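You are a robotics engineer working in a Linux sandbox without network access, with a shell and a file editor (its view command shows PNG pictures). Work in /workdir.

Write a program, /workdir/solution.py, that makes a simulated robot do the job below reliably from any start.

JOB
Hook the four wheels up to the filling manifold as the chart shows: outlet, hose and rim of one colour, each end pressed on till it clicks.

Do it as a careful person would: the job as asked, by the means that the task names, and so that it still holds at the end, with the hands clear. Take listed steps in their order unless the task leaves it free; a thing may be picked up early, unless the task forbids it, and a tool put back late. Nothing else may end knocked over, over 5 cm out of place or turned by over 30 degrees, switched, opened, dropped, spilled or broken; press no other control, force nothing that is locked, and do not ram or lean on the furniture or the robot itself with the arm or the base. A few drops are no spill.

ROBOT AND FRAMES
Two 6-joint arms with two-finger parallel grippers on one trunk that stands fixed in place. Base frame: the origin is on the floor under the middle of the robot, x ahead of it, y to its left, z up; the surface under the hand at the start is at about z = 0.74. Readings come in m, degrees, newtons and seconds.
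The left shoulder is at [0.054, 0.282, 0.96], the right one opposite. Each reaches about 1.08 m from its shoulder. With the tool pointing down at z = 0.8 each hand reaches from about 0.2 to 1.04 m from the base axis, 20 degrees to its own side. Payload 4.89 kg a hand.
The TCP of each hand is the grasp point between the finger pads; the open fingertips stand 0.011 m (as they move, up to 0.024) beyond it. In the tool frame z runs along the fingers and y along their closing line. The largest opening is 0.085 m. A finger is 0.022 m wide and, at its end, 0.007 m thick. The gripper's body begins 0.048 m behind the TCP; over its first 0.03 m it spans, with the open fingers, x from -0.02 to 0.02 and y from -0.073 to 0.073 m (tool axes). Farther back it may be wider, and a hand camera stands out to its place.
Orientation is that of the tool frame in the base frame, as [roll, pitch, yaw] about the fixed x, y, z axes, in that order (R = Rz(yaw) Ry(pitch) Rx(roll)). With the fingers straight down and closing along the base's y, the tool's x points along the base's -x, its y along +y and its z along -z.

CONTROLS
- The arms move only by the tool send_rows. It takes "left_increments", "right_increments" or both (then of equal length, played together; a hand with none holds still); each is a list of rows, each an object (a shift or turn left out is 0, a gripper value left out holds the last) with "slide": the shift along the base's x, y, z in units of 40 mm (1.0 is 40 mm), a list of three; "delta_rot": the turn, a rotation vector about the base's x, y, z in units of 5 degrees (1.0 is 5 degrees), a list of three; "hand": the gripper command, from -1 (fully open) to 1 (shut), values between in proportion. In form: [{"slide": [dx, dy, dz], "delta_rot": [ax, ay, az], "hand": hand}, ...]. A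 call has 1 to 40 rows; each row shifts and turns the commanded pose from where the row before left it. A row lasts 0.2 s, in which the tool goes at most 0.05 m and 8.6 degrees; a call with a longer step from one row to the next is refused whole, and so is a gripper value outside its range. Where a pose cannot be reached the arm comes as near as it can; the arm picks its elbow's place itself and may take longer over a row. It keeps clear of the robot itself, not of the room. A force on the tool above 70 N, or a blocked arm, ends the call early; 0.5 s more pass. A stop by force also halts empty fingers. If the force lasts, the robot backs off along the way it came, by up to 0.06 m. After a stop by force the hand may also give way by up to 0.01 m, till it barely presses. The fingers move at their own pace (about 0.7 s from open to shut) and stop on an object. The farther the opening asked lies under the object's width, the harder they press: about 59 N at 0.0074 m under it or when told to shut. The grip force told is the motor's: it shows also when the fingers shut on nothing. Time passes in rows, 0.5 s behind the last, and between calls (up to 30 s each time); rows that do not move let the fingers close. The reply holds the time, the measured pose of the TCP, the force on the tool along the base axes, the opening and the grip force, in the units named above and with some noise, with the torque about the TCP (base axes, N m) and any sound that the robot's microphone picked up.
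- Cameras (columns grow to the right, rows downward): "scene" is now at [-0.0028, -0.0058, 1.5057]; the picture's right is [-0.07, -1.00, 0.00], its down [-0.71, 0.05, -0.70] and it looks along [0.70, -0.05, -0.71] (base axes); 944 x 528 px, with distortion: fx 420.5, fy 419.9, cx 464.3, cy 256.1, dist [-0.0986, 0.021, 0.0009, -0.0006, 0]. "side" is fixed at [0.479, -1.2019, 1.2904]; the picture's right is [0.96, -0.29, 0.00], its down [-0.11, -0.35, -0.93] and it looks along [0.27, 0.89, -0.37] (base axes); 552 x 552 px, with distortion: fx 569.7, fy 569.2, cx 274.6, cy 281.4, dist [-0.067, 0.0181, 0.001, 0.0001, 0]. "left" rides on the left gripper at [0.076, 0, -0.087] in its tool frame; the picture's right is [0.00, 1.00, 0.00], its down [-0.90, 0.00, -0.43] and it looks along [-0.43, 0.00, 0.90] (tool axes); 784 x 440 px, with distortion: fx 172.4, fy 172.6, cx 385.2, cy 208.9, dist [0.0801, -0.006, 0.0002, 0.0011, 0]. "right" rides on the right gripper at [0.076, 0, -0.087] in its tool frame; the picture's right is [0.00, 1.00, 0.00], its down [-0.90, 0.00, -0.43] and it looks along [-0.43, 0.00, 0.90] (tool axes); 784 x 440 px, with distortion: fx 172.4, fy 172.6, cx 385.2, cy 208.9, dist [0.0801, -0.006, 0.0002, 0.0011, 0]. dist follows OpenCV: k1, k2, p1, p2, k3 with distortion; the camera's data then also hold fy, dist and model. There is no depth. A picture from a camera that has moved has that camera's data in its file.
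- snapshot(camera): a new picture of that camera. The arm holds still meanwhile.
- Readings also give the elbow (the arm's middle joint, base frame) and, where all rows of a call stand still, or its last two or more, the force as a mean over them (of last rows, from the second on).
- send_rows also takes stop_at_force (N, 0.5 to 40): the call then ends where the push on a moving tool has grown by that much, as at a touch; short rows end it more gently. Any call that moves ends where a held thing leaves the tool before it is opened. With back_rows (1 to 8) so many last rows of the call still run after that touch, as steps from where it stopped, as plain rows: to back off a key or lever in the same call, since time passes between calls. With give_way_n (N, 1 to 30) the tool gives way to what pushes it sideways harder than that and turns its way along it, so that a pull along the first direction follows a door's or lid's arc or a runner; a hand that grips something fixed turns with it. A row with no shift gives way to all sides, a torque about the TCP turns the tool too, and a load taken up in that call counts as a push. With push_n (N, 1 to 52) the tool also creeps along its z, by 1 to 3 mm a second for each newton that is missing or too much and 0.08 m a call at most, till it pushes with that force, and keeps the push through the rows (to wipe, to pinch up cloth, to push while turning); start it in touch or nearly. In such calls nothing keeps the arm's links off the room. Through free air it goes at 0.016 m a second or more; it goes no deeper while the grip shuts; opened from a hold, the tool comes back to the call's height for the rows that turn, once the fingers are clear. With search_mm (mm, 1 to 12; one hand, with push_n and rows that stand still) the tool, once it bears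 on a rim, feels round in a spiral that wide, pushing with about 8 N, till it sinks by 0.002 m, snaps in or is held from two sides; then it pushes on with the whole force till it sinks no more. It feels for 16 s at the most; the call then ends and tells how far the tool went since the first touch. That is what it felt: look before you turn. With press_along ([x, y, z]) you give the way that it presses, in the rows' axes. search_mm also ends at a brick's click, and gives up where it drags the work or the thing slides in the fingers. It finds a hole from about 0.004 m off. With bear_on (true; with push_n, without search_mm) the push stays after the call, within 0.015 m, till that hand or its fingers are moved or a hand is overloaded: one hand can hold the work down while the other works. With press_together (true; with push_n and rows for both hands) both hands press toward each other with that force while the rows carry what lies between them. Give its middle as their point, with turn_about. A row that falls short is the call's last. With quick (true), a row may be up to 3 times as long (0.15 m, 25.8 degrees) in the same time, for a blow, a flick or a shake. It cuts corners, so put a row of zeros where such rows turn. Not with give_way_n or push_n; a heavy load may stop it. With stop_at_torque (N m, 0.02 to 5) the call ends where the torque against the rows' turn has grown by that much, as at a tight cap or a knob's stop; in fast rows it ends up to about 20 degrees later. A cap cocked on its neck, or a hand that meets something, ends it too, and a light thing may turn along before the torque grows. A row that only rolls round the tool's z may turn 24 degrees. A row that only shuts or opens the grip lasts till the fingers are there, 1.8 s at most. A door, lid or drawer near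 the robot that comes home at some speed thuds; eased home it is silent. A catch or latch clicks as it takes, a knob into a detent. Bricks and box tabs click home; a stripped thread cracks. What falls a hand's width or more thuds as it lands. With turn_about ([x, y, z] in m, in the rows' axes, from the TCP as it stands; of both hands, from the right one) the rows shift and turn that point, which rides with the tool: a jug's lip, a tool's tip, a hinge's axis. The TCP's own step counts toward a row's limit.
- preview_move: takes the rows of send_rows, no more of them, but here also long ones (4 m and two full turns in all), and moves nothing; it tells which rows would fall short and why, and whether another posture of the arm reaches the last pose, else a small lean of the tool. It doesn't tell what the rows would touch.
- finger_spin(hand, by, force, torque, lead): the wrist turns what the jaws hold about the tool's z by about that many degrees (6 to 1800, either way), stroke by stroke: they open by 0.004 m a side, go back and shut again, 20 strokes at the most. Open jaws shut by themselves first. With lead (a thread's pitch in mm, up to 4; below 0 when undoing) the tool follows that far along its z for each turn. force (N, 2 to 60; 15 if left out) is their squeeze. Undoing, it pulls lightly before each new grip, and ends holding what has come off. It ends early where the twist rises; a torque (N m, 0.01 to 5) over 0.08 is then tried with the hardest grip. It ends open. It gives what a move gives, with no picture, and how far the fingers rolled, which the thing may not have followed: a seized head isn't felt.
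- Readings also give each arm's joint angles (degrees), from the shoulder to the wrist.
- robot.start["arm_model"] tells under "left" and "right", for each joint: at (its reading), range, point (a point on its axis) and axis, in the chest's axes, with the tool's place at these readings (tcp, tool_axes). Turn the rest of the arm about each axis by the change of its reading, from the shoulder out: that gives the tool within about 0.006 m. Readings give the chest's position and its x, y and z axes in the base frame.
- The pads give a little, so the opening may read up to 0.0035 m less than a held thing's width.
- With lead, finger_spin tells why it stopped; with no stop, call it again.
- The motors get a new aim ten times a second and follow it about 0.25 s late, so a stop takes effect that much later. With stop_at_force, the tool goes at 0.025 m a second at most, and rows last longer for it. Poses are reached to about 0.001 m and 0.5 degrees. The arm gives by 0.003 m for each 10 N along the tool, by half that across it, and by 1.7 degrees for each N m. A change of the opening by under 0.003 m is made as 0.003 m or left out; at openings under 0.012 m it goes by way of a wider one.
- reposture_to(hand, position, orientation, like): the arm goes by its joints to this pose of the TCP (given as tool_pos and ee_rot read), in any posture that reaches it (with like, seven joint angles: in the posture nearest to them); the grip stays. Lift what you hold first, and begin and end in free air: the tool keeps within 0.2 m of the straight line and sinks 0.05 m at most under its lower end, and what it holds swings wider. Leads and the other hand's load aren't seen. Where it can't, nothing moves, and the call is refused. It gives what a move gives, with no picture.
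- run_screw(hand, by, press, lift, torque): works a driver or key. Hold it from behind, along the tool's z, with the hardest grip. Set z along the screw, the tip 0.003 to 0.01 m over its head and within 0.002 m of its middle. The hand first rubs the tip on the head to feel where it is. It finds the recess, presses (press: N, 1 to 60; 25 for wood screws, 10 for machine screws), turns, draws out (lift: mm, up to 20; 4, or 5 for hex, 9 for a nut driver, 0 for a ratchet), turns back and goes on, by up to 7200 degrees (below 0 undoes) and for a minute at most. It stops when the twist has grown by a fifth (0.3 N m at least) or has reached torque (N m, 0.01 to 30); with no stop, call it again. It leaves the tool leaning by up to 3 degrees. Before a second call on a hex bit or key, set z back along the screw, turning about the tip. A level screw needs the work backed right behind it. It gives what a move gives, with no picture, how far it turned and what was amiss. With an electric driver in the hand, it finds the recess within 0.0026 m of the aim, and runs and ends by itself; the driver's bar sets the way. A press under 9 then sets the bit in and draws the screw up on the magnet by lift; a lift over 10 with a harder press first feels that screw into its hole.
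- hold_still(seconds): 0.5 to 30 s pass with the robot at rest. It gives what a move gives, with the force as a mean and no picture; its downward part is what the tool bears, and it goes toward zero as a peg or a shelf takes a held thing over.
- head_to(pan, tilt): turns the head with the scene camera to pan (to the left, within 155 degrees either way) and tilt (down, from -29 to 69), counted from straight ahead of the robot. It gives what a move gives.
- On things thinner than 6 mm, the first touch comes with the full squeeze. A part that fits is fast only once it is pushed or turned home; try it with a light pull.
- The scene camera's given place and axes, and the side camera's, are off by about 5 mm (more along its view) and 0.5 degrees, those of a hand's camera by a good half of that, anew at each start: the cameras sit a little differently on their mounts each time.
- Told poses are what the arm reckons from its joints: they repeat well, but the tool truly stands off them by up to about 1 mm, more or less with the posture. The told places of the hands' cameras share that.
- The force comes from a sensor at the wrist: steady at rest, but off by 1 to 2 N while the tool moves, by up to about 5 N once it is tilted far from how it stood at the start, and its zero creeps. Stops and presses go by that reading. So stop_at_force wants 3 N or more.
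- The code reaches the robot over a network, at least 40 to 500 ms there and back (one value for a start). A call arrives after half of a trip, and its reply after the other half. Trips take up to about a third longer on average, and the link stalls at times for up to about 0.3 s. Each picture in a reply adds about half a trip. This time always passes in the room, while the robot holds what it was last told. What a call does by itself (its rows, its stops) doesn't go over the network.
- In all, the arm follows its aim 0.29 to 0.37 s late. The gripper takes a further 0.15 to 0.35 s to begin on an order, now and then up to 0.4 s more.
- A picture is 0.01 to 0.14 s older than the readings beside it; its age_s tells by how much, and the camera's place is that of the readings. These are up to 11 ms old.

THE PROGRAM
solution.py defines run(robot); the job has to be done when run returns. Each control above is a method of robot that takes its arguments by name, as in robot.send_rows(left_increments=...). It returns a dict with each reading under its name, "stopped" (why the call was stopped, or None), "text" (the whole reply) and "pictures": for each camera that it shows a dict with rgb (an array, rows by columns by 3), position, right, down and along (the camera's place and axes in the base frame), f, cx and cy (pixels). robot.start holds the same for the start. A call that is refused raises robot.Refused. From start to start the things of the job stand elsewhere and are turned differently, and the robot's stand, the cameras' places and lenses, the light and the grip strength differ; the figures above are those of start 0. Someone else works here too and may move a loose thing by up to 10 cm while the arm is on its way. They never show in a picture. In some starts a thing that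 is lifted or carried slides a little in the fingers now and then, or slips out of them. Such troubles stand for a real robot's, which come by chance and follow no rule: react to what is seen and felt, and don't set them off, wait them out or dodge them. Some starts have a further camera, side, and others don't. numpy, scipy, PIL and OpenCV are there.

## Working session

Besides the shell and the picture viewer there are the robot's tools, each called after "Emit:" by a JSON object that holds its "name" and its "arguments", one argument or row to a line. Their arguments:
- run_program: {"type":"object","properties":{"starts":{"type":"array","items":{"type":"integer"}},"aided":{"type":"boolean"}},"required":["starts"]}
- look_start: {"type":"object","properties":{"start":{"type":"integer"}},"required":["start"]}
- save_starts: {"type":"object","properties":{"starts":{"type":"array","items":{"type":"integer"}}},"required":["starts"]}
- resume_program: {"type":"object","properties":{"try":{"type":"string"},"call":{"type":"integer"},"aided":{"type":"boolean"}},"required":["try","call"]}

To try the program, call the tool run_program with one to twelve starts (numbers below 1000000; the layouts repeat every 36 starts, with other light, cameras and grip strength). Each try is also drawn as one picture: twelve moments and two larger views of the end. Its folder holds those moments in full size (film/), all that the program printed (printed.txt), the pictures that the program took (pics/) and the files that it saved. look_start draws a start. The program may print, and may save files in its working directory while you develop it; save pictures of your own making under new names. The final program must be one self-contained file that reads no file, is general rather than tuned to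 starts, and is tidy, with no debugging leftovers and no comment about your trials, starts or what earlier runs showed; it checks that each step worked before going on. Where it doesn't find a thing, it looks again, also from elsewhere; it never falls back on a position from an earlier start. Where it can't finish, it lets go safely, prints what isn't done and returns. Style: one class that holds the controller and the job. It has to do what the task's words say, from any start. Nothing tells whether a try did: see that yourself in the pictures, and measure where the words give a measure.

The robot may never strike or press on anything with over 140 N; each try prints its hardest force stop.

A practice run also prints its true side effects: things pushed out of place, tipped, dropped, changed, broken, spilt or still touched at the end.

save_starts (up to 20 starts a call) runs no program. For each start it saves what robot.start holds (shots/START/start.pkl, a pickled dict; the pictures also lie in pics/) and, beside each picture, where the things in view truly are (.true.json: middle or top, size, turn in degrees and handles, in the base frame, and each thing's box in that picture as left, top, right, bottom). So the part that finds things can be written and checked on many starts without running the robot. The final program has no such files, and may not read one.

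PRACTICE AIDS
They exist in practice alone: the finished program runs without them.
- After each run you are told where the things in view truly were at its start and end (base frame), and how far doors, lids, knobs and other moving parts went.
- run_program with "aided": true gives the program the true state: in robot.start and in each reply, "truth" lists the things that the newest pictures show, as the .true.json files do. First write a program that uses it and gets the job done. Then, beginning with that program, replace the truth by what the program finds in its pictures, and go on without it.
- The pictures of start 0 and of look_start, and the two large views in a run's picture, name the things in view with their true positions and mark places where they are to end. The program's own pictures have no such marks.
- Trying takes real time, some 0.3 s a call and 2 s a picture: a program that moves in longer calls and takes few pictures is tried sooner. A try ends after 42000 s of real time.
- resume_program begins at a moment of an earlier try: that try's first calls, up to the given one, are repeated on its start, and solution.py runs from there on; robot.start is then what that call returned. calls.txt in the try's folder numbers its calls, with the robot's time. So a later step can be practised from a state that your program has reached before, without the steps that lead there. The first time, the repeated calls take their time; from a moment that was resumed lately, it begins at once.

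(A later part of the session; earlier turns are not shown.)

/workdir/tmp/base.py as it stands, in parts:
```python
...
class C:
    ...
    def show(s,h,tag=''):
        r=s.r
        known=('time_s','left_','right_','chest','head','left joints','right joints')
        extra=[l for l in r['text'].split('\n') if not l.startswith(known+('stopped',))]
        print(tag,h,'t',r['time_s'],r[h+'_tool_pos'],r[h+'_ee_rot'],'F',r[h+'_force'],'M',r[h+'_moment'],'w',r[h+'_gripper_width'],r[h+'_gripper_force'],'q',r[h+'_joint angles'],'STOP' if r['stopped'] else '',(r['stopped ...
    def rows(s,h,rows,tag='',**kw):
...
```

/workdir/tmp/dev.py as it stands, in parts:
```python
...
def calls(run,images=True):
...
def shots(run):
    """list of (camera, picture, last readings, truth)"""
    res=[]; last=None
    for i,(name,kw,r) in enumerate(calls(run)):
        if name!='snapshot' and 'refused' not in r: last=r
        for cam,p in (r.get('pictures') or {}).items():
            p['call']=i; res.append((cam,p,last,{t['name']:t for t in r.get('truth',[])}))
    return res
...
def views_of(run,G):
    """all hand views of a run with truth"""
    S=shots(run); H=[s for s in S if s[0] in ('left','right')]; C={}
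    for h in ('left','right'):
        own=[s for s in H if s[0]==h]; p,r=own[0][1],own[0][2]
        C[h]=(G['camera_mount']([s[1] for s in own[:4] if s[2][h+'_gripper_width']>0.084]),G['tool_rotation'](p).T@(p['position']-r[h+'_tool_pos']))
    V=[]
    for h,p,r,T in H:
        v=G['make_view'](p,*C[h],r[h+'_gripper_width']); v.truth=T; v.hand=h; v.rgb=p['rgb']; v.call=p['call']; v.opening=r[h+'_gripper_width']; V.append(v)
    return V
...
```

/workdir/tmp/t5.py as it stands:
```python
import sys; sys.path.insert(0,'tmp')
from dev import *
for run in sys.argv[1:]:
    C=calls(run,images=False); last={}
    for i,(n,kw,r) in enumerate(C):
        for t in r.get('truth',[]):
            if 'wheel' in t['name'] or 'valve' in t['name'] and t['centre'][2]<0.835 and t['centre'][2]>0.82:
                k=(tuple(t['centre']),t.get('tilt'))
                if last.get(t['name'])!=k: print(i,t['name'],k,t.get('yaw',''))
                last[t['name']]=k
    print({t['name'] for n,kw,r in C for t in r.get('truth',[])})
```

```bash
cd /workdir && for s in 1 2 17; do echo == $s; grep -v '^   #' runs/012_start$s/log.txt | grep -v '^    end\|^ >\|^    plan\|^    centre\|^    standing\|^DONE\|^CARRY True\|^PRESS True' | sed 's/^LINED.*->/LINED/' | cut -c1-170; done
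```

```text
== 1
SURVEY True on  {}
STEP 1 right blue plug cost 2.9 | grasp c1.8 slant 45 open 0.036 az -90 at [ 0.72 -0.14  0.75] | seat az -80 c0.0 | hang False land [ 0.72 -0.34]
CLOSE [ 0.7228 -0.1388  0.749 ] [-0.03  1.   -0.  ] m0.08 [ 0.7226 -0.1323  0.749 ] ([0.723, -0.132, 0.749], 90)
TAKE [-0.0061  0.      0.0177] [0.71 0.   0.71] m0.00 0.018
LINED [-0.0063  0.      0.0176] [0.71 0.   0.71] m0.46 socket [ 0.7993 -0.1242  0.808 ]
INCOMPLETE 6 ['blue chuck']
SURVEY True on bp {}
STEP 2 right blue chuck cost 0.6 | grasp c0.1 slant 45 open 0.036 az 42 at [ 0.74 -0.34  0.76] | seat az 90 c0.0 | hang False land [ 0.8  -0.12]
CLOSE [ 0.7382 -0.3387  0.7638] [-0.24 -0.51 -0.82] m0.15 [ 0.738  -0.3392  0.763 ] ([0.74, -0.339, 0.761], 37)
TAKE [-0.0026  0.      0.0157] [0.71 0.   0.7 ] m0.00 0.0192
LINED [-0.0027  0.      0.0158] [0.7  0.   0.71] m0.31 socket [ 0.9154 -0.198   0.818 ]
SURVEY True on bc bp {}
STEP 3 right yellow plug cost 4.6 | grasp c0.1 slant 45 open 0.036 az -83 at [0.7  0.32 0.75] | seat az -70 c0.0 | hang True land [ 0.71 -0.28]
CLOSE [0.6976 0.3158 0.749 ] [-0.13  0.99 -0.  ] m0.09 [0.6968 0.3223 0.749 ] ([0.697, 0.323, 0.749], 90)
TAKE [-0.0049  0.      0.0184] [ 0.7  -0.    0.71] m0.00 0.018
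LINED [-0.0049  0.      0.0182] [ 0.7  -0.    0.71] m0.36 socket [ 0.799  -0.0742  0.808 ]
SURVEY True on bc bp yp {}
STEP 4 right yellow hose cost 2.0 | grasp c0.2 slant 90 open 0.036 az 60 at [ 0.76 -0.28  0.8 ] beyond 0.06 | hang False to [ 0.72 -0.26  0.79] az 66
TAKE [-0.005   0.      0.0127] [1. 0. 0.] m0.00 0.0053
LAID
SURVEY True on bc bp yp {('yellow', 'hose'): 1}
STEP 5 left yellow chuck cost 1.9 | grasp c0.6 slant 55 open 0.036 az 58 at [ 0.7  -0.3   0.75] | seat az -90 c0.0 | hang False land [ 0.8  -0.07]
CLOSE None None ([0.697, -0.301, 0.752], 79)
FAILED
SURVEY True on bc bp yp {('yellow', 'hose'): 1, ('yellow', 'chuck'): 1}
STEP 6 left yellow chuck cost 2.6 | grasp c0.6 slant 55 open 0.036 az 58 at [ 0.7  -0.3   0.75] | seat az -80 c0.0 | hang False land [ 0.8  -0.07]
CLOSE None None ([0.697, -0.301, 0.752], 79)
FAILED
SURVEY True on bc bp yp {('yellow', 'hose'): 1, ('yellow', 'chuck'): 2}
STEP 7 right yellow hose cost 2.1 | grasp c0.1 slant 90 open 0.036 az 52 at [ 0.72 -0.26  0.76] beyond 0.06 | hang False to [ 0.72 -0.26  0.79] az 66
TAKE [-0.0045  0.      0.012 ] [ 1.  0. -0.] m0.00 0.0053
LAID
SURVEY True on bc bp yp {('yellow', 'hose'): 2, ('yellow', 'chuck'): 2}
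STEP 8 left yellow chuck cost 3.1 | grasp c1.2 slant 55 open 0.027 az 59 at [ 0.7  -0.3   0.75] | seat az -90 c0.0 | hang False land [ 0.8  -0.07]
CLOSE None None ([0.695, -0.303, 0.752], 79)
FAILED
SURVEY True on bc bp yp {('yellow', 'hose'): 2, ('yellow', 'chuck'): 3}
STEP 9 right yellow hose cost 2.0 | grasp c0.1 slant 90 open 0.036 az 57 at [ 0.72 -0.26  0.76] beyond 0.06 | hang False to [ 0.74 -0.27  0.79] az 72
TAKE [-0.0046  0.      0.0117] [1. 0. 0.] m0.00 0.0053
LAID
SURVEY True on bc bp yp {('yellow', 'hose'): 3, ('yellow', 'chuck'): 3}
STEP 10 left yellow chuck cost 3.4 | grasp c0.6 slant 55 open 0.036 az 67 at [ 0.72 -0.31  0.75] | seat az -50 c0.0 | hang False land [ 0.8  -0.07]
CLOSE None None ([0.722, -0.311, 0.752], 76)
FAILED
SURVEY True on bc bp yp {('yellow', 'hose'): 3, ('yellow', 'chuck'): 4}
STEP 11 right yellow hose cost 3.1 | grasp c0.3 slant 90 open 0.036 az 46 at [ 0.74 -0.27  0.77] beyond 0.06 | hang False to [ 0.7  -0.25  0.79] az 60
TAKE [-0.006   0.      0.0158] [ 1. -0. -0.] m0.00 0.0053
LAID
SURVEY True on bc bp yp {('yellow', 'hose'): 4, ('yellow', 'chuck'): 4}
STEP 12 right yellow chuck cost 3.3 | grasp c0.6 slant 55 open 0.036 az 58 at [ 0.68 -0.29  0.75] | seat az -30 c0.0 | hang False land [ 0.8  -0.07]
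CLOSE [ 0.6823 -0.2911  0.7534] [-0.56 -0.8  -0.23] m0.10 [ 0.6817 -0.2919  0.7532] ([0.682, -0.293, 0.751], 80)
TAKE [-0.0038  0.      0.0163] [ 0.82 -0.    0.57] m0.00 0.018
LINED [-0.0023  0.      0.0176] [ 0.81 -0.    0.58] m0.25 socket [ 0.9046 -0.0161  0.818 ]
SURVEY True on bc bp yc yp {('yellow', 'hose'): 4, ('yellow', 'chuck'): 4}
STEP 13 right green chuck cost 1.1 | grasp c0.6 slant 45 open 0.036 az 87 at [ 0.65 -0.45  0.75] | seat az 110 c0.0 | hang False land [ 0.68 -0.06]
CLOSE [ 0.6518 -0.4508  0.749 ] [-0.06 -1.   -0.  ] m0.15 [ 0.6517 -0.4518  0.749 ] ([0.652, -0.452, 0.749], 90)
TAKE [-0.0052  0.      0.0186] [0.71 0.   0.71] m0.00 0.018
LINED [-0.0056  0.      0.0182] [0.7  0.   0.71] m0.39 socket [ 0.8207 -0.3649  0.818 ]
SURVEY True on bc bp gc yc yp {('yellow', 'hose'): 4, ('yellow', 'chuck'): 4}
STEP 14 right green plug cost 1.6 | grasp c0.8 slant 55 open 0.036 az -66 at [ 0.7  -0.01  0.75] | seat az -10 c0.0 | hang False land [ 0.82 -0.36]
CLOSE [ 0.6986 -0.0096  0.749 ] [-0.41  0.91 -0.  ] m0.08 [ 0.6959 -0.0037  0.749 ] ([0.697, -0.004, 0.749], 90)
TAKE [-0.0037  0.      0.0187] [0.82 0.   0.57] m0.00 0.018
LINED [-0.0039  0.      0.0186] [0.82 0.   0.57] m0.45 socket [ 0.7995 -0.1742  0.808 ]
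real 1544.2662363052368 cpu 87.580531636
== 2
SURVEY True on  {}
STEP 1 right yellow plug cost 4.4 | grasp c0.1 slant 45 open 0.036 az -85 at [0.69 0.38 0.75] | seat az 110 c0.0 | hang False land [0.7  0.13]
CLOSE [0.6873 0.3768 0.749 ] [-0.09  1.    0.  ] m0.07 [0.6867 0.3833 0.749 ] ([0.687, 0.383, 0.749], 90)
TAKE [-0.0055  0.      0.0182] [0.7  0.   0.71] m0.00 0.0179
LINED [-0.0059  0.      0.0175] [0.69 0.   0.73] m0.50 socket [ 0.8005 -0.0255  0.808 ]
SURVEY True on yp {}
STEP 2 left yellow hose cost 5.6 | grasp c2.4 slant 65 open 0.036 az -4 at [0.78 0.07 0.79] beyond 0.10 | hang False to [0.72 0.11 0.83] az -60
TAKE [-0.0027  0.      0.0154] [0.91 0.   0.42] m0.00 0.0056
LAID
SURVEY True on yp {('yellow', 'hose'): 1}
STEP 3 left yellow chuck cost 0.4 | grasp c0.0 slant 45 open 0.036 az -55 at [0.69 0.17 0.76] | seat az -90 c0.0 | hang False land [ 0.8  -0.03]
CLOSE [0.6866 0.1703 0.7623] [-0.38  0.53 -0.76] m0.10 [0.6863 0.1709 0.7615] ([0.686, 0.171, 0.76], 45)
TAKE [-0.0024  0.      0.015 ] [0.71 0.   0.71] m0.00 0.0196
LINED [-0.0015  0.      0.0158] [0.71 0.   0.7 ] m0.21 socket [0.8968 0.0441 0.818 ]
SURVEY True on yc yp {('yellow', 'hose'): 1}
STEP 4 right blue plug cost 6.0 | grasp c3.1 slant 65 open 0.027 az -89 at [ 0.73 -0.07  0.75] | seat az 100 c0.1 | hang True land [0.69 0.12]
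CLOSE [ 0.7309 -0.0704  0.749 ] [-0.03  1.   -0.  ] m0.10 [ 0.7307 -0.0639  0.749 ] ([0.731, -0.064, 0.749], 90)
TAKE [-0.0051  0.      0.0186] [ 0.91 -0.    0.42] m0.00 0.0179
LINED [-0.0053  0.      0.0186] [0.91 0.   0.42] m0.32 socket [ 0.8007 -0.0755  0.808 ]
SURVEY True on bp yc yp {('yellow', 'hose'): 1}
STEP 5 right blue chuck cost 2.0 | grasp c1.6 slant 55 open 0.036 az -22 at [0.71 0.14 0.75] | seat az 90 c0.0 | hang False land [ 0.8  -0.08]
CLOSE [0.7104 0.1444 0.7556] [-0.84  0.42 -0.34] m0.16 [0.7095 0.1448 0.7552] ([0.709, 0.146, 0.752], 78)
TAKE [-0.0042  0.      0.0183] [0.81 0.   0.58] m0.00 0.0179
LINED [-0.0006  0.      0.021 ] [0.81 0.   0.59] m0.38 socket [ 0.898  -0.1465  0.818 ]
PRESS False
LINED None socket [ 0.8736 -0.1407  0.818 ]
GAVE BACK
FAILED
SURVEY True on bp yc yp {('yellow', 'hose'): 1, ('blue', 'chuck'): 1}
STEP 6 right blue chuck cost 1.0 | grasp c0.5 slant 55 open 0.036 az -15 at [0.71 0.12 0.76] | seat az 100 c0.0 | hang False land [ 0.8  -0.08]
CLOSE [0.7091 0.1208 0.7601] [-0.77  0.2  -0.6 ] m0.15 [0.7083 0.121  0.7595] ([0.708, 0.122, 0.757], 58)
TAKE [-0.0012  0.      0.0155] [ 0.82 -0.    0.58] m0.00 0.0185
LINED [-0.0012  0.      0.0155] [0.82 0.   0.57] m0.25 socket [ 0.8744 -0.1406  0.818 ]
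SURVEY True on bc bp yc yp {('yellow', 'hose'): 1, ('blue', 'chuck'): 1}
STEP 7 right green chuck cost 4.7 | grasp c2.6 slant 45 open 0.036 az 104 at [ 0.68 -0.31  0.75] | seat az 110 c0.0 | hang False land [0.65 0.02]
CLOSE [ 0.6807 -0.3081  0.749 ] [ 0.24 -0.97 -0.  ] m0.14 [ 0.6809 -0.309   0.749 ] ([0.681, -0.31, 0.749], 90)
TAKE [-0.0043  0.      0.0178] [0.91 0.   0.42] m0.00 0.0179
LINED [-0.0046  0.      0.0178] [0.88 0.   0.47] m0.44 socket [ 0.8214 -0.3161  0.818 ]
SURVEY True on bc bp gc yc yp {('yellow', 'hose'): 1, ('blue', 'chuck'): 1}
STEP 8 right green plug cost 10.9 | grasp c10.1 slant 65 open 0.036 az 122 at [0.67 0.04 0.75] | seat az -10 c0.0 | hang False land [ 0.82 -0.32]
CLOSE [0.6658 0.0377 0.7534] [ 0.31 -0.87  0.38] m0.24 [0.6678 0.0321 0.7559] ([0.663, 0.045, 0.749], 90)
TAKE [-0.0044  0.      0.0188] [0.91 0.   0.42] m0.00 0.0192
LINED None socket [ 0.8009 -0.1255  0.808 ]
GAVE BACK
FAILED
SURVEY True on bc bp gc yc yp {('yellow', 'hose'): 1, ('blue', 'chuck'): 1, ('green', 'plug'): 1}
STEP 9 right green plug cost 1.3 | grasp c0.1 slant 45 open 0.036 az -109 at [0.63 0.05 0.75] | seat az 0 c0.0 | hang False land [ 0.82 -0.32]
CLOSE [0.6249 0.0489 0.749 ] [ 0.32  0.95 -0.  ] m0.09 [0.627 0.055 0.749] ([0.628, 0.055, 0.749], 90)
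TAKE [-0.0052  0.      0.0175] [0.7  0.   0.71] m0.00 0.0179
LINED [-0.0056  0.      0.0173] [0.71 0.   0.71] m0.57 socket [ 0.8009 -0.1255  0.808 ]
SURVEY True on bc bp gc gp yc yp {('yellow', 'hose'): 1, ('blue', 'chuck'): 1, ('green', 'plug'): 1}
STEP 10 left red plug cost 4.9 | grasp c1.3 slant 45 open 0.036 az 3 at [ 0.77 -0.09  0.78] | seat az -90 c0.0 | hang False land [ 0.65 -0.25]
CLOSE [ 0.7664 -0.0881  0.7735] [-0.28  0.34 -0.9 ] m0.07 [ 0.7645 -0.0859  0.7677] ([0.764, -0.086, 0.768], 24)
TAKE [-0.0024  0.      0.0162] [ 0.71 -0.    0.7 ] m0.00 0.0192
LINED [-0.0022  0.      0.0165] [ 0.71 -0.    0.71] m0.34 socket [0.8003 0.0245 0.808 ]
SURVEY True on bc bp gc gp rp yc yp {('yellow', 'hose'): 1, ('blue', 'chuck'): 1, ('green', 'plug'): 1}
STEP 11 right red chuck cost 3.0 | grasp c2.1 slant 55 open 0.036 az 35 at [ 0.66 -0.24  0.75] | seat az -10 c0.0 | hang False land [0.8  0.02]
CLOSE [ 0.6555 -0.2388  0.749 ] [-0.82 -0.57 -0.  ] m0.18 [ 0.6547 -0.2394  0.749 ] ([0.655, -0.239, 0.749], 90)
TAKE [-0.0052  0.      0.0186] [0.82 0.   0.58] m0.00 0.0179
LINED [-0.0055  0.      0.0184] [0.81 0.   0.58] m0.45 socket [0.7992 0.2149 0.818 ]
SURVEY True on bc bp gc gp rc rp yc yp {('yellow', 'hose'): 1, ('blue', 'chuck'): 1, ('green', 'plug'): 1}
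STEP 12 None
real 2184.085969209671 cpu 84.001749196
== 17
SURVEY True on  {}
STEP 1 left blue plug cost 1.6 | grasp c1.1 slant 45 open 0.036 az -89 at [0.72 0.06 0.75] | seat az -110 c0.0 | hang False land [ 0.72 -0.19]
CLOSE [0.7197 0.0625 0.749 ] [-0.02  1.    0.  ] m0.07 [0.7195 0.069  0.749 ] ([0.719, 0.068, 0.749], 90)
TAKE [-0.0056  0.      0.0176] [0.71 0.   0.71] m0.00 0.0181
LINED [-0.0058  0.      0.0174] [0.71 0.   0.7 ] m0.43 socket [0.7995 0.0254 0.808 ]
PRESS False
LINED [-0.0096  0.      0.0139] [0.73 0.   0.69] m0.53 socket [0.7995 0.0254 0.808 ]
PRESS False
CARRY False
RETRACED
GAVE BACK
FAILED
INCOMPLETE 6 ['blue chuck']
INCOMPLETE 12 ['blue chuck']
SURVEY True on  {('blue', 'plug'): 1}
STEP 2 left yellow plug cost 4.1 | grasp c0.1 slant 45 open 0.036 az -95 at [0.76 0.48 0.75] | seat az -110 c0.0 | hang True land [ 0.71 -0.13]
CLOSE [0.7559 0.4829 0.749 ] [ 0.08  1.   -0.  ] m0.07 [0.7564 0.4894 0.749 ] ([0.756, 0.489, 0.749], 90)
TAKE [-0.0053  0.      0.018 ] [ 0.71 -0.    0.71] m0.00 0.0181
LINED [-0.0057  0.      0.0175] [ 0.7  -0.    0.71] m0.28 socket [0.7993 0.0754 0.808 ]
INCOMPLETE 6 ['blue chuck']
INCOMPLETE 12 ['yellow chuck', 'blue chuck']
SURVEY True on yp {('blue', 'plug'): 1}
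STEP 3 left yellow hose cost 2.8 | grasp c0.2 slant 90 open 0.036 az 49 at [ 0.72 -0.12  0.8 ] beyond 0.06 | hang False to [0.74 0.27 0.79] az -72
TAKE [-0.0051  0.      0.012 ] [ 1.  0. -0.] m0.00 0.0055
LAID
INCOMPLETE 6 ['blue chuck']
INCOMPLETE 12 ['blue chuck']
SURVEY True on yp {('blue', 'plug'): 1, ('yellow', 'hose'): 1}
STEP 4 left yellow chuck cost 9.1 | grasp c8.6 slant 55 open 0.027 az -101 at [0.72 0.27 0.75] | seat az -90 c0.0 | hang False land [0.8  0.08]
CLOSE [0.7244 0.2688 0.7519] [ 0.19  0.97 -0.14] m0.11 [0.7246 0.2697 0.7518] ([0.725, 0.269, 0.752], 79)
TAKE None 0.0268
FAILED
INCOMPLETE 6 ['blue chuck']
INCOMPLETE 12 ['blue chuck']
SURVEY True on yp {('blue', 'plug'): 1, ('yellow', 'hose'): 1, ('yellow', 'chuck'): 1}
STEP 5 left yellow hose cost 6.2 | grasp c0.2 slant 90 open 0.036 az -82 at [0.71 0.13 0.83] beyond 0.18 | hang False to [0.77 0.18 0.9 ] az -72
TAKE [-0.0048  0.      0.0119] [ 1. -0.  0.] m0.00 0.0055
LAID
INCOMPLETE 6 ['blue chuck']
SURVEY True on yp {('blue', 'plug'): 1, ('yellow', 'hose'): 2, ('yellow', 'chuck'): 1}
STEP 6 left yellow hose cost 3.6 | grasp c0.1 slant 90 open 0.036 az -100 at [0.7  0.18 0.76] beyond 0.06 | hang False to [0.72 0.26 0.79] az -66
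TAKE [-0.0056  0.      0.0166] [1. 0. 0.] m0.00 0.0061
LAID
INCOMPLETE 6 ['blue chuck']
INCOMPLETE 12 ['blue chuck']
SURVEY True on yp {('blue', 'plug'): 1, ('yellow', 'hose'): 3, ('yellow', 'chuck'): 1}
STEP 7 left yellow chuck cost 1.8 | grasp c0.9 slant 45 open 0.036 az -90 at [0.7  0.28 0.75] | seat az -90 c0.0 | hang False land [0.8  0.08]
CLOSE [0.7031 0.2782 0.7522] [ 0.02  0.99 -0.17] m0.10 [0.7031 0.2792 0.7521] ([0.703, 0.279, 0.752], 79)
TAKE [-0.0056  0.      0.0185] [0.7  0.   0.71] m0.00 0.0188
LINED [-0.0058  0.      0.0185] [0.71 0.   0.7 ] m0.24 socket [0.917 0.148 0.818]
INCOMPLETE 6 ['blue chuck']
INCOMPLETE 12 ['blue chuck']
SURVEY True on yc yp {('blue', 'plug'): 1, ('yellow', 'hose'): 3, ('yellow', 'chuck'): 1}
STEP 8 right blue hose cost 3.3 | grasp c0.4 slant 90 open 0.036 az -79 at [0.8  0.02 0.82] beyond 0.06 | hang False to [0.69 0.17 0.77] az -90
TAKE None 0.0359
LAID
SURVEY True on yc yp {('blue', 'plug'): 1, ('yellow', 'hose'): 3, ('yellow', 'chuck'): 1, ('blue', 'hose'): 1}
STEP 9 right blue plug cost 4.5 | grasp c0.7 slant 45 open 0.036 az 13 at [0.8  0.03 0.84] | seat az 100 c0.0 | hang True land [0.69 0.22]
CLOSE [0.7995 0.0278 0.8344] [-0.09 -0.13 -0.99] m0.13 [0.7989 0.0269 0.828 ] ([0.799, 0.027, 0.828], 6)
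TAKE [-0.0019  0.      0.0173] [ 0.78 -0.    0.62] m0.00 0.0199
CARRY False
RETRACED
FAILED
INCOMPLETE 6 ['blue plug']
SURVEY True on yc yp {('blue', 'plug'): 2, ('yellow', 'hose'): 3, ('yellow', 'chuck'): 1, ('blue', 'hose'): 1}
STEP 10 right blue hose cost 4.7 | grasp c0.2 slant 90 open 0.036 az -83 at [0.8  0.03 0.82] beyond 0.06 | hang True to [ 0.72 -0.12  0.77] az -90
TAKE None 0.0359
LAID
SURVEY True on yc yp {('blue', 'plug'): 2, ('yellow', 'hose'): 3, ('yellow', 'chuck'): 1, ('blue', 'hose'): 2}
STEP 11 right blue plug cost 5.1 | grasp c1.2 slant 65 open 0.036 az 63 at [0.8  0.03 0.83] | seat az 100 c0.1 | hang True land [0.69 0.22]
CLOSE [0.8006 0.0312 0.8347] [-0.01 -0.22 -0.98] m0.18 [0.8006 0.0298 0.8284] ([0.799, 0.028, 0.828], 7)
TAKE [-0.0023  0.      0.0156] [ 0.7  -0.    0.71] m0.00 0.0184
CARRY False
RETRACED
FAILED
SURVEY True on yc yp {('blue', 'plug'): 3, ('yellow', 'hose'): 3, ('yellow', 'chuck'): 1, ('blue', 'hose'): 2}
STEP 12 right green chuck cost 1.8 | grasp c1.6 slant 45 open 0.036 az 80 at [ 0.69 -0.13  0.75] | seat az 110 c0.0 | hang False land [0.7  0.15]
CLOSE [ 0.6852 -0.1275  0.749 ] [-0.18 -0.98 -0.  ] m0.16 [ 0.685  -0.1285  0.749 ] ([0.685, -0.128, 0.749], 90)
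TAKE [-0.006   0.      0.0179] [0.7  0.   0.71] m0.00 0.0181
LINED [-0.0064  0.      0.0176] [0.7  0.   0.71] m0.45 socket [ 0.8208 -0.2157  0.818 ]
SURVEY True on gc yc yp {('blue', 'plug'): 3, ('yellow', 'hose'): 3, ('yellow', 'chuck'): 1, ('blue', 'hose'): 2}
STEP 13 left green hose cost 3.2 | grasp c0.6 slant 90 open 0.036 az -63 at [0.74 0.1  0.75] beyond 0.06 | hang False to [0.68 0.1  0.78] az -66
TAKE [-0.0051  0.      0.021 ] [ 1. -0. -0.] m0.00 0.0061
LAID
INCOMPLETE 6 ['blue plug']
SURVEY True on gc yc yp {('blue', 'plug'): 3, ('yellow', 'hose'): 3, ('yellow', 'chuck'): 1, ('blue', 'hose'): 2, ('green', 'hose'): 1}
STEP 14 left green plug cost 3.7 | grasp c2.8 slant 45 open 0.027 az -61 at [0.67 0.14 0.75] | seat az -10 c0.0 | hang False land [ 0.82 -0.22]
CLOSE [0.6696 0.1433 0.749 ] [-0.5   0.86  0.  ] m0.03 [0.6663 0.1489 0.749 ] ([0.667, 0.148, 0.75], 90)
TAKE [-0.005   0.      0.0193] [0.71 0.   0.7 ] m0.00 0.0184
LINED None socket [ 0.7997 -0.0246  0.808 ]
GAVE BACK
FAILED
real 2012.0340657234192 cpu 180.428925656
```

```bash
cd /workdir && cat > tmp/txt.py <<'E'
import sys; sys.path.insert(0,'tmp')
from dev import *
C=calls(sys.argv[1],images=False)
for i in map(int,sys.argv[2:]):
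    n,kw,r=C[i]
    print('#',i,[l[:260] for l in r['text'].split('\n') if not l.startswith(('left_','right_','chest','head','time','left j','right j'))])
E
python tmp/txt.py runs/012_start0 141 142 149 150 151 152; python tmp/t5.py runs/012_start0 | grep -i 'blue' | head; awk '/^STEP 1 /,/^STEP 2/' runs/012_start17/log.txt | grep -v '^    end\|^    plan' | awk '/press_on/,/withdraw/' | cut -c1-220 | head -60
```

```text
# 141 ["stopped in row 7 (right hand): the force on the tool changed by as much as was asked; the commanded pose now lies on the row's line, as far along as the tool got"]
# 142 ['the right tool went since the first touch: [-0.0011, 0.0059, -0.003]']
# 149 []
# 150 []
# 151 []
# 152 []
1 blue-rimmed wheel ((0.95, -0.098, 0.779), 0) -90.0
142 blue-rimmed wheel ((0.949, -0.091, 0.779), 0) -87.0
146 blue valve chuck ((0.914, -0.09, 0.834), 9) -87.0
149 blue valve chuck ((0.914, -0.09, 0.833), 9) -87.0
152 blue valve chuck ((0.914, -0.09, 0.833), 10) -87.0
152 blue-rimmed wheel ((0.949, -0.092, 0.779), 0) -87.0
153 blue-rimmed wheel ((0.948, -0.092, 0.779), 0) -87.0
155 blue-rimmed wheel ((0.941, -0.095, 0.821), 11) -87.0
156 blue-rimmed wheel ((0.918, -0.103, 0.846), 13) -90.0
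158 blue-rimmed wheel ((0.966, -0.102, 0.845), 15) -89.0
 > press_on
   #26 l t52 3  [0.8052, 0.0404, 0.8817] F [0.1, 1.0, 0.5] w 0.0181  
   #27 l t54 2 {'stop_at_force': 5} [0.805, 0.0411, 0.8557] F [-0.3, 0.9, 0.6] w 0.0181  
   #28 l t55 3  [0.805, 0.0411, 0.8558] F [-0.1, 0.7, 0.3] w 0.0181  
   #29 l t58 10 {'stop_at_force': 8} [0.8056, 0.0414, 0.8474] F [0.6, 0.8, -0.7] w 0.0181 stopped in row 8 (left hand): the force on the tool changed  
   #30 l t75 5 {'push_n': 10, 'search_mm': 6, 'press_along': [-0.0, -0.0, -1.0]} [0.8057, 0.0437, 0.8432] F [8.0, 1.8, 6.7] w 0.0181  ['the left tool went since the first touch: [0.0003, 0.0023, -0.0041]']
   #31 l t77 4  [0.8056, 0.0437, 0.8423] F [7.3, 1.7, 10.2] w 0.0181  
   #32 l t78 4  [0.8064, 0.0439, 0.8416] F [1.5, 1.7, 16.4] w 0.0181  
   #33 l t80 4  [0.8065, 0.044, 0.8414] F [-0.7, 2.2, 21.7] w 0.0181  
   #34 l t81 4  [0.8065, 0.0439, 0.84] F [-1.0, 2.2, 25.8] w 0.0181  
   #35 l t83 4  [0.8063, 0.0442, 0.8399] F [-0.2, 0.4, 31.6] w 0.0181  
   #36 l t84 4  [0.8066, 0.0442, 0.8398] F [-4.4, 3.1, 38.1] w 0.0181  
   #37 l t86 4  [0.8065, 0.0442, 0.8396] F [-3.3, 0.8, 43.9] w 0.0181  
   #38 l t88 4  [0.8061, 0.0443, 0.8388] F [-2.1, 1.0, 48.8] w 0.0181  
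   #39 l t89 4  [0.8063, 0.0445, 0.8363] F [-1.7, 1.1, 48.9] w 0.0181  
   #40 l t90 4  [0.806, 0.0443, 0.8276] F [0.9, 0.4, 37.4] w 0.0181  
   #41 l t93 7  [0.806, 0.0441, 0.8281] F [13.1, -0.8, -3.0] w 0.0181  
   #42 l t94 4  [0.8061, 0.0441, 0.8281] F [4.6, 0.5, 2.5] w 0.0181  
   #43 l t96 4  [0.8063, 0.044, 0.8281] F [2.4, 3.3, 2.6] w 0.0181  
   #44 l t97 4  [0.8064, 0.0441, 0.8281] F [0.1, 1.6, 0.5] w 0.0181  
   #45 l t99 3 {'stop_at_force': 12} [0.8066, 0.0441, 0.8281] F [0.0, 1.3, 0.0] w 0.0181 stopped in row 1 (left hand): the force on the tool changed  
PRESS False
 > line_up
   #46 l t101 8  [0.8051, 0.0407, 0.9032] F [-0.1, 1.0, -0.3] w 0.0181  
   #47 snap left
LINED [-0.0058  0.      0.0174] [0.71 0.   0.7 ] m0.43 -> [-0.0096  0.      0.0139] [0.73 0.   0.69] m0.53 socket [0.7995 0.0254 0.808 ]
    centre [0.7994 0.0252 0.8939] ([0.798, 0.023, 0.899], 3)
 > press_on
   #48 l t103 4  [0.8046, 0.0405, 0.8762] F [0.1, 1.2, 0.6] w 0.0181  
   #49 l t105 2 {'stop_at_force': 5} [0.8057, 0.0409, 0.8496] F [0.2, 1.1, 0.4] w 0.0181  
   #50 l t106 3  [0.8057, 0.0409, 0.8497] F [0.1, 0.8, 0.2] w 0.0181  
   #51 l t109 10 {'stop_at_force': 8} [0.8056, 0.042, 0.8374] F [0.8, 3.2, -1.0] w 0.0181 stopped in row 9 (left hand): the force on the tool changed  
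   #52 l t110 4  [0.8055, 0.0421, 0.8373] F [2.9, 1.9, 1.8] w 0.0181  
   #53 l t112 4  [0.8057, 0.0422, 0.837] F [-1.1, 2.2, 8.1] w 0.0181  
   #54 l t113 4  [0.8058, 0.0423, 0.8357] F [0.8, 1.9, 12.4] w 0.0181  
   #55 l t115 4  [0.8059, 0.0425, 0.8324] F [0.6, 1.9, 12.2] w 0.0181  
   #56 l t116 4  [0.806, 0.0426, 0.8323] F [-0.7, 1.8, 17.2] w 0.0181  
   #57 l t118 4  [0.8061, 0.0424, 0.8313] F [-1.7, 2.1, 22.0] w 0.0181  
   #58 l t120 4  [0.8065, 0.0428, 0.8304] F [-2.6, 1.5, 26.0] w 0.0181  
   #59 l t121 4  [0.8064, 0.0429, 0.8302] F [-1.3, -0.9, 30.4] w 0.0181  
   #60 l t123 4  [0.8063, 0.0427, 0.8297] F [-3.4, 0.5, 36.0] w 0.0181  
   #61 l t124 4  [0.8062, 0.0428, 0.8296] F [-2.2, 1.3, 43.0] w 0.0181  
   #62 l t126 4  [0.8062, 0.043, 0.8294] F [-4.4, 1.7, 48.8] w 0.0181  
   #63 l t127 4  [0.8061, 0.0432, 0.8293] F [-3.9, 1.6, 54.5] w 0.0181  
   #64 l t129 4  [0.806, 0.0433, 0.8292] F [-2.0, 1.2, 57.8] w 0.0181  
   #65 l t132 9  [0.8056, 0.0424, 0.8297] F [16.6, -3.7, -0.8] w 0.0181  
   #66 l t133 4  [0.806, 0.0422, 0.8298] F [6.4, 0.5, 1.0] w 0.0181  
   #67 l t135 4  [0.8061, 0.0422, 0.8298] F [3.3, 1.1, 2.3] w 0.0181  
   #68 l t136 4  [0.8062, 0.0424, 0.8297] F [0.1, 3.3, 1.2] w 0.0181  
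   #69 l t137 3 {'stop_at_force': 12} [0.8061, 0.0423, 0.8298] F [-0.5, 1.7, 0.5] w 0.0181 stopped in row 1 (left hand): the force on the tool changed  
PRESS False
 > give_back
 > carry
   #70 l t139 12 {'stop_at_force': 7} [0.8068, 0.0419, 0.8313] F [0.4, 4.9, -0.8] w 0.0181 stopped in row 3 (left hand): the force on the tool changed  
CARRY False
 > retrace
   #71 l t140 24 {'stop_at_force': 9} [0.8065, 0.0413, 0.8322] F [0.6, 1.4, -0.6] w 0.0181 stopped in row 3 (left hand): the force on the tool changed  
   #72 l t141 23 {'stop_at_force': 4} [0.8067, 0.041, 0.8326] F [0.5, 0.6, 0.1] w 0.0181 stopped in row 2 (left hand): the force on the tool changed  
   #73 l t143 1  [0.8067, 0.041, 0.8326] F [-0.4, 1.2, 0.4] w 0.0315  
   #74 l t145 6  [0.8068, 0.0414, 0.8724] F [0.2, 1.1, 0.3] w 0.0315  
```

```bash
cd /workdir && awk '/^STEP 5 /,/^STEP 6/' runs/012_start2/log.txt | grep -v '^    end\|^    plan' | awk '/> take/,/withdraw/' | cut -c1-220 | head -50; cat tmp/press.py
```

```text
 > take
   #174 r t458 4  [0.6829, 0.1251, 0.8374] F [-0.1, 1.0, 0.1] w 0.0364  
   #175 r t460 3  [0.6827, 0.1251, 0.821] F [-0.2, 1.6, 0.7] w 0.0364  
   #176 r t462 2 {'stop_at_force': 6} [0.6973, 0.1327, 0.7919] F [-0.9, 1.5, 0.7] w 0.0364  
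   #177 snap right
   #178 r t464 7 {'stop_at_force': 7} [0.7072, 0.1374, 0.773] F [-0.6, 0.7, 0.6] w 0.0364  
   #179 r t466 1  [0.7071, 0.1373, 0.773] F [-1.0, 1.1, 0.9] w 0.0179  
TAKE [-0.0042  0.      0.0183] [0.81 0.   0.58] m0.00 0.0179
 > carry
   #180 r t473 15 {'stop_at_force': 7} [0.7177, 0.0963, 0.9178] F [0.3, -0.2, -0.8] w 0.0179  
   #181 r t488 40 {'stop_at_force': 9} [0.6851, -0.1932, 0.9114] F [0.0, 1.5, -0.7] w 0.0179  
   #182 r t499 27 {'stop_at_force': 9} [0.8991, -0.1648, 0.9113] F [-0.8, 1.9, 0.2] w 0.0179  
CARRY True
 > line_up
   #183 r t500 4  [0.8737, -0.1648, 0.9024] F [-0.1, 2.1, 0.0] w 0.0179  
   #184 snap right
   #185 r t503 6  [0.9228, -0.164, 0.9026] F [-1.0, 2.4, -0.7] w 0.0179  
   #186 snap right
LINED [-0.0042  0.      0.0183] [0.81 0.   0.58] m0.00 -> [-0.0006  0.      0.021 ] [0.81 0.   0.59] m0.38 socket [ 0.898  -0.1465  0.818 ]
    centre [ 0.923  -0.1466  0.8899] ([0.923, -0.144, 0.889], 14)
 > press_on
   #187 r t505 4  [0.8981, -0.1642, 0.8822] F [-0.6, 1.8, 0.0] w 0.0179  
   #188 r t507 2 {'stop_at_force': 5} [0.8983, -0.164, 0.8559] F [-0.8, 1.9, 0.3] w 0.0179  
   #189 r t508 3  [0.8983, -0.164, 0.8561] F [-0.7, 2.1, -0.2] w 0.0179  
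   #190 r t510 7 {'stop_at_force': 8} [0.8982, -0.1641, 0.8546] F [0.2, 2.1, 2.0] w 0.0179 stopped in row 5 (right hand): the force on the tool changed 
   #191 r t520 5 {'push_n': 10, 'search_mm': 6, 'press_along': [-0.0, -0.0, -1.0]} [0.8963, -0.1623, 0.8493] F [0.3, 3.7, -0.4] w 0.0179 stopped in row 5 (right hand): it sank and bears again, or i ['the right tool went 
   #192 r t522 4  [0.8963, -0.1624, 0.8493] F [-1.3, 2.3, 4.4] w 0.0179  
   #193 r t523 4  [0.8963, -0.1625, 0.8492] F [-2.8, 2.4, 10.1] w 0.0179  
   #194 r t525 4  [0.8965, -0.1627, 0.8488] F [-3.6, 3.1, 15.8] w 0.0179  
   #195 r t526 4  [0.8964, -0.1628, 0.8484] F [-2.5, 3.4, 21.0] w 0.0179  
   #196 r t528 4  [0.8964, -0.1626, 0.8473] F [-3.3, 2.2, 25.3] w 0.0179  
   #197 r t530 4  [0.8963, -0.1626, 0.8471] F [-2.3, 2.5, 30.4] w 0.0179  
   #198 r t531 4  [0.8963, -0.1622, 0.8459] F [-2.9, 4.4, 34.0] w 0.0179  
   #199 r t533 4  [0.8959, -0.1615, 0.8442] F [-0.7, 3.6, 34.7] w 0.0179  
   #200 r t534 4  [0.8959, -0.1613, 0.8411] F [-0.2, 5.4, 34.2] w 0.0179  
   #201 r t536 4  [0.8962, -0.161, 0.8368] F [-2.6, 3.1, 31.6] w 0.0179  
   #202 r t538 7  [0.8956, -0.161, 0.8376] F [6.9, 4.1, 3.6] w 0.0179  
   #203 r t540 4  [0.8955, -0.1612, 0.8375] F [1.7, 0.2, -1.2] w 0.0179  
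   #204 r t541 4  [0.8956, -0.1612, 0.8375] F [-0.6, -0.3, 0.0] w 0.0179  
   #205 r t544 3 {'stop_at_force': 12} [0.8958, -0.1604, 0.8815] F [-1.1, 2.2, -0.1] w 0.0179  
PRESS False
 > line_up
   #206 r t546 4  [0.8726, -0.164, 0.9061] F [-0.1, 2.6, -0.5] w 0.0179  
   #207 snap right
   #208 r t548 6  [0.9229, -0.1641, 0.9072] F [-0.9, 1.9, 0.2] w 0.0179  
   #209 snap right
LINED [-0.0006  0.      0.021 ] [0.81 0.   0.59] m0.38 -> None socket [ 0.8736 -0.1407  0.818 ]
 > give_back
 > carry
   #210 r t552 13 {'stop_at_force': 7} [0.8943, -0.1551, 0.9388] F [-0.1, 0.0, -0.2] w 0.0179  
import re,sys
for f in sys.argv[1:]:
    L=open(f+'/log.txt').read().split('\n'); step=''
    for i,l in enumerate(L):
        if l.startswith('STEP'): step=' '.join(l.split()[2:5])
        if l.startswith(' > press_on'):
            out=[]; j=i+1; p0=None
            while not L[j].startswith('PRESS') and j<len(L)-1:
                m=re.search(r'\[([-\d.]+), ([-\d.]+), ([-\d.]+)\] F \[([-\d.]+), ([-\d.]+), ([-\d.]+)\]',L[j]); 
                if m and j>i+1:
                    v=list(map(float,m.groups())); p0=p0 or v
                    out.append('%s%.1f:%.0f%s'%('S' if 'search_mm' in L[j] else '',(v[2]-p0[2])*1000,v[5]-p0[5],'!' if 'snap' in L[j] else '')); last=v
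                j+=1
            print(f[-8:],step,L[j][6:],'xy %.1f %.1f |'%((last[0]-p0[0])*1000,(last[1]-p0[1])*1000) if p0 else '',' '.join(out))
```

```bash
cd /workdir && cat > tmp/tr.py <<'E'
import sys; sys.path.insert(0,'tmp')
from dev import *
C=calls(sys.argv[1],images=False); name=sys.argv[2]; h=sys.argv[3]
for i in range(int(sys.argv[4]),int(sys.argv[5])+1):
    n,kw,r=C[i]
    t=[t for t in r.get('truth',[]) if t['name']==name]
    print(i,n[:4],r[h+'_tool_pos'],r[h+'_ee_rot'],'F',r[h+'_force'],'M',r[h+'_moment'],'G',r[h+'_gripper_force'],t and (t[0]['centre'],t[0]['tilt'],t[0].get('yaw')), 'SNAP' if 'snap' in r['text'].replace('snapshot','') else '')
if len(sys.argv)>6: print(t)
E
python tmp/tr.py runs/012_start17 'blue hose plug' left 27 45 x; python tmp/tr.py runs/012_start17 'blue hose plug' left 50 66 | cut -c1-200 | awk 'NR%2==1'
```

```text
27 send [0.805, 0.0411, 0.8557] [-179.7, 45.3, 70.1] F [-0.3, 0.9, 0.6] M [-0.01, -0.1, 0.05] G 47.1 ([0.799, 0.025, 0.841], 0, -110.0) 
28 send [0.805, 0.0411, 0.8558] [-179.7, 45.3, 70.1] F [-0.1, 0.7, 0.3] M [-0.01, -0.07, 0.03] G 46.9 ([0.799, 0.025, 0.841], 0, -110.0) 
29 send [0.8056, 0.0414, 0.8474] [179.6, 45.9, 69.7] F [0.6, 0.8, -0.7] M [-0.2, -0.06, 0.07] G 46.9 ([0.8, 0.025, 0.833], 1, -110.0) 
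30 send [0.8057, 0.0437, 0.8432] [179.2, 48.6, 71.2] F [8.0, 1.8, 6.7] M [-0.11, -0.3, 0.13] G 46.7 ([0.8, 0.026, 0.829], 3, -108.0) 
31 send [0.8056, 0.0437, 0.8423] [179.1, 48.8, 71.1] F [7.3, 1.7, 10.2] M [-0.21, -0.26, 0.14] G 46.4 ([0.8, 0.027, 0.828], 4, -108.0) 
32 send [0.8064, 0.0439, 0.8416] [179.6, 49.2, 71.3] F [1.5, 1.7, 16.4] M [-0.24, -0.06, 0.07] G 46.2 ([0.8, 0.027, 0.828], 4, -108.0) 
33 send [0.8065, 0.044, 0.8414] [179.7, 49.4, 71.3] F [-0.7, 2.2, 21.7] M [-0.31, 0.09, -0.02] G 46.6 ([0.8, 0.027, 0.828], 4, -108.0) 
34 send [0.8065, 0.0439, 0.84] [179.7, 49.6, 71.3] F [-1.0, 2.2, 25.8] M [-0.38, 0.24, -0.13] G 46.5 ([0.8, 0.027, 0.826], 4, -108.0) 
35 send [0.8063, 0.0442, 0.8399] [179.2, 49.8, 71.0] F [-0.2, 0.4, 31.6] M [-0.58, 0.12, 0.02] G 47.0 ([0.8, 0.027, 0.826], 5, -108.0) 
36 send [0.8066, 0.0442, 0.8398] [179.5, 50.0, 71.1] F [-4.4, 3.1, 38.1] M [-0.62, 0.35, -0.13] G 46.4 ([0.801, 0.027, 0.826], 5, -108.0) 
37 send [0.8065, 0.0442, 0.8396] [179.1, 50.1, 70.8] F [-3.3, 0.8, 43.9] M [-0.67, 0.29, -0.08] G 46.7 ([0.801, 0.027, 0.826], 5, -108.0) 
38 send [0.8061, 0.0443, 0.8388] [178.7, 50.5, 70.6] F [-2.1, 1.0, 48.8] M [-0.84, 0.26, 0.0] G 46.7 ([0.8, 0.027, 0.826], 5, -108.0) 
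39 send [0.8063, 0.0445, 0.8363] [178.6, 50.6, 70.6] F [-1.7, 1.1, 48.9] M [-0.85, 0.24, -0.01] G 46.8 ([0.8, 0.027, 0.826], 5, -109.0) 
40 send [0.806, 0.0443, 0.8276] [178.9, 49.9, 71.0] F [0.9, 0.4, 37.4] M [-0.59, 0.16, 0.07] G 46.6 ([0.8, 0.026, 0.825], 2, -109.0) 
41 send [0.806, 0.0441, 0.8281] [179.3, 48.4, 71.3] F [13.1, -0.8, -3.0] M [-0.11, -0.33, 0.13] G 47.0 ([0.8, 0.026, 0.825], 2, -108.0) 
42 send [0.8061, 0.0441, 0.8281] [179.5, 48.4, 71.3] F [4.6, 0.5, 2.5] M [-0.09, -0.28, 0.12] G 46.5 ([0.8, 0.026, 0.825], 2, -109.0) 
43 send [0.8063, 0.044, 0.8281] [-180.0, 48.4, 71.6] F [2.4, 3.3, 2.6] M [-0.04, -0.18, 0.04] G 46.7 ([0.8, 0.026, 0.825], 2, -109.0) 
44 send [0.8064, 0.0441, 0.8281] [-179.8, 48.5, 71.7] F [0.1, 1.6, 0.5] M [-0.08, -0.16, 0.07] G 46.9 ([0.8, 0.026, 0.825], 2, -109.0) 
45 send [0.8066, 0.0441, 0.8281] [-179.5, 48.4, 71.8] F [0.0, 1.3, 0.0] M [0.15, -0.18, 0.1] G 46.6 ([0.8, 0.026, 0.825], 2, -109.0) 
[{'name': 'blue hose plug', 'centre': [0.8, 0.026, 0.825], 'size': [0.018, 0.018, 0.058], 'yaw': -109.0, 'tilt': 2, 'foot_top_z': [0.796, 0.854]}]
50 send [0.8057, 0.0409, 0.8497] [179.9, 46.3, 70.2] F [0.1, 0.8, 0.2] M [-0.02, -0.04, 0.01] G 46.6 ([0.799, 0.023, 0.845], 2, -110.0) 
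52 send [0.8055, 0.0421, 0.8373] [180.0, 46.6, 69.9] F [2.9, 1.9, 1.8] M [-0.08, -0.13, 0.07] G 47.1 ([0.799, 0.024, 0.833], 3, -111.0) 
54 send [0.8058, 0.0423, 0.8357] [179.8, 47.1, 69.8] F [0.8, 1.9, 12.4] M [-0.23, -0.05, 0.07] G 47.1 ([0.799, 0.024, 0.832], 2, -111.0) 
56 send [0.806, 0.0426, 0.8323] [179.8, 47.3, 69.7] F [-0.7, 1.8, 17.2] M [-0.26, 0.05, 0.02] G 46.8 ([0.799, 0.025, 0.828], 2, -111.0) 
58 send [0.8065, 0.0428, 0.8304] [179.6, 47.7, 69.5] F [-2.6, 1.5, 26.0] M [-0.43, 0.17, -0.05] G 46.4 ([0.8, 0.025, 0.827], 1, -111.0) 
60 send [0.8063, 0.0427, 0.8297] [179.4, 48.0, 69.4] F [-3.4, 0.5, 36.0] M [-0.57, 0.3, -0.03] G 47.5 ([0.799, 0.025, 0.827], 2, -110.0) 
62 send [0.8062, 0.043, 0.8294] [179.0, 48.4, 69.1] F [-4.4, 1.7, 48.8] M [-0.76, 0.41, -0.06] G 46.5 ([0.799, 0.025, 0.826], 2, -110.0) 
64 send [0.806, 0.0433, 0.8292] [178.2, 48.7, 68.6] F [-2.0, 1.2, 57.8] M [-0.88, 0.39, -0.08] G 46.6 ([0.799, 0.025, 0.826], 2, -110.0) 
66 send [0.806, 0.0422, 0.8298] [179.5, 46.5, 69.7] F [6.4, 0.5, 1.0] M [-0.05, -0.31, 0.17] G 46.9 ([0.799, 0.024, 0.826], 3, -110.0) 
```

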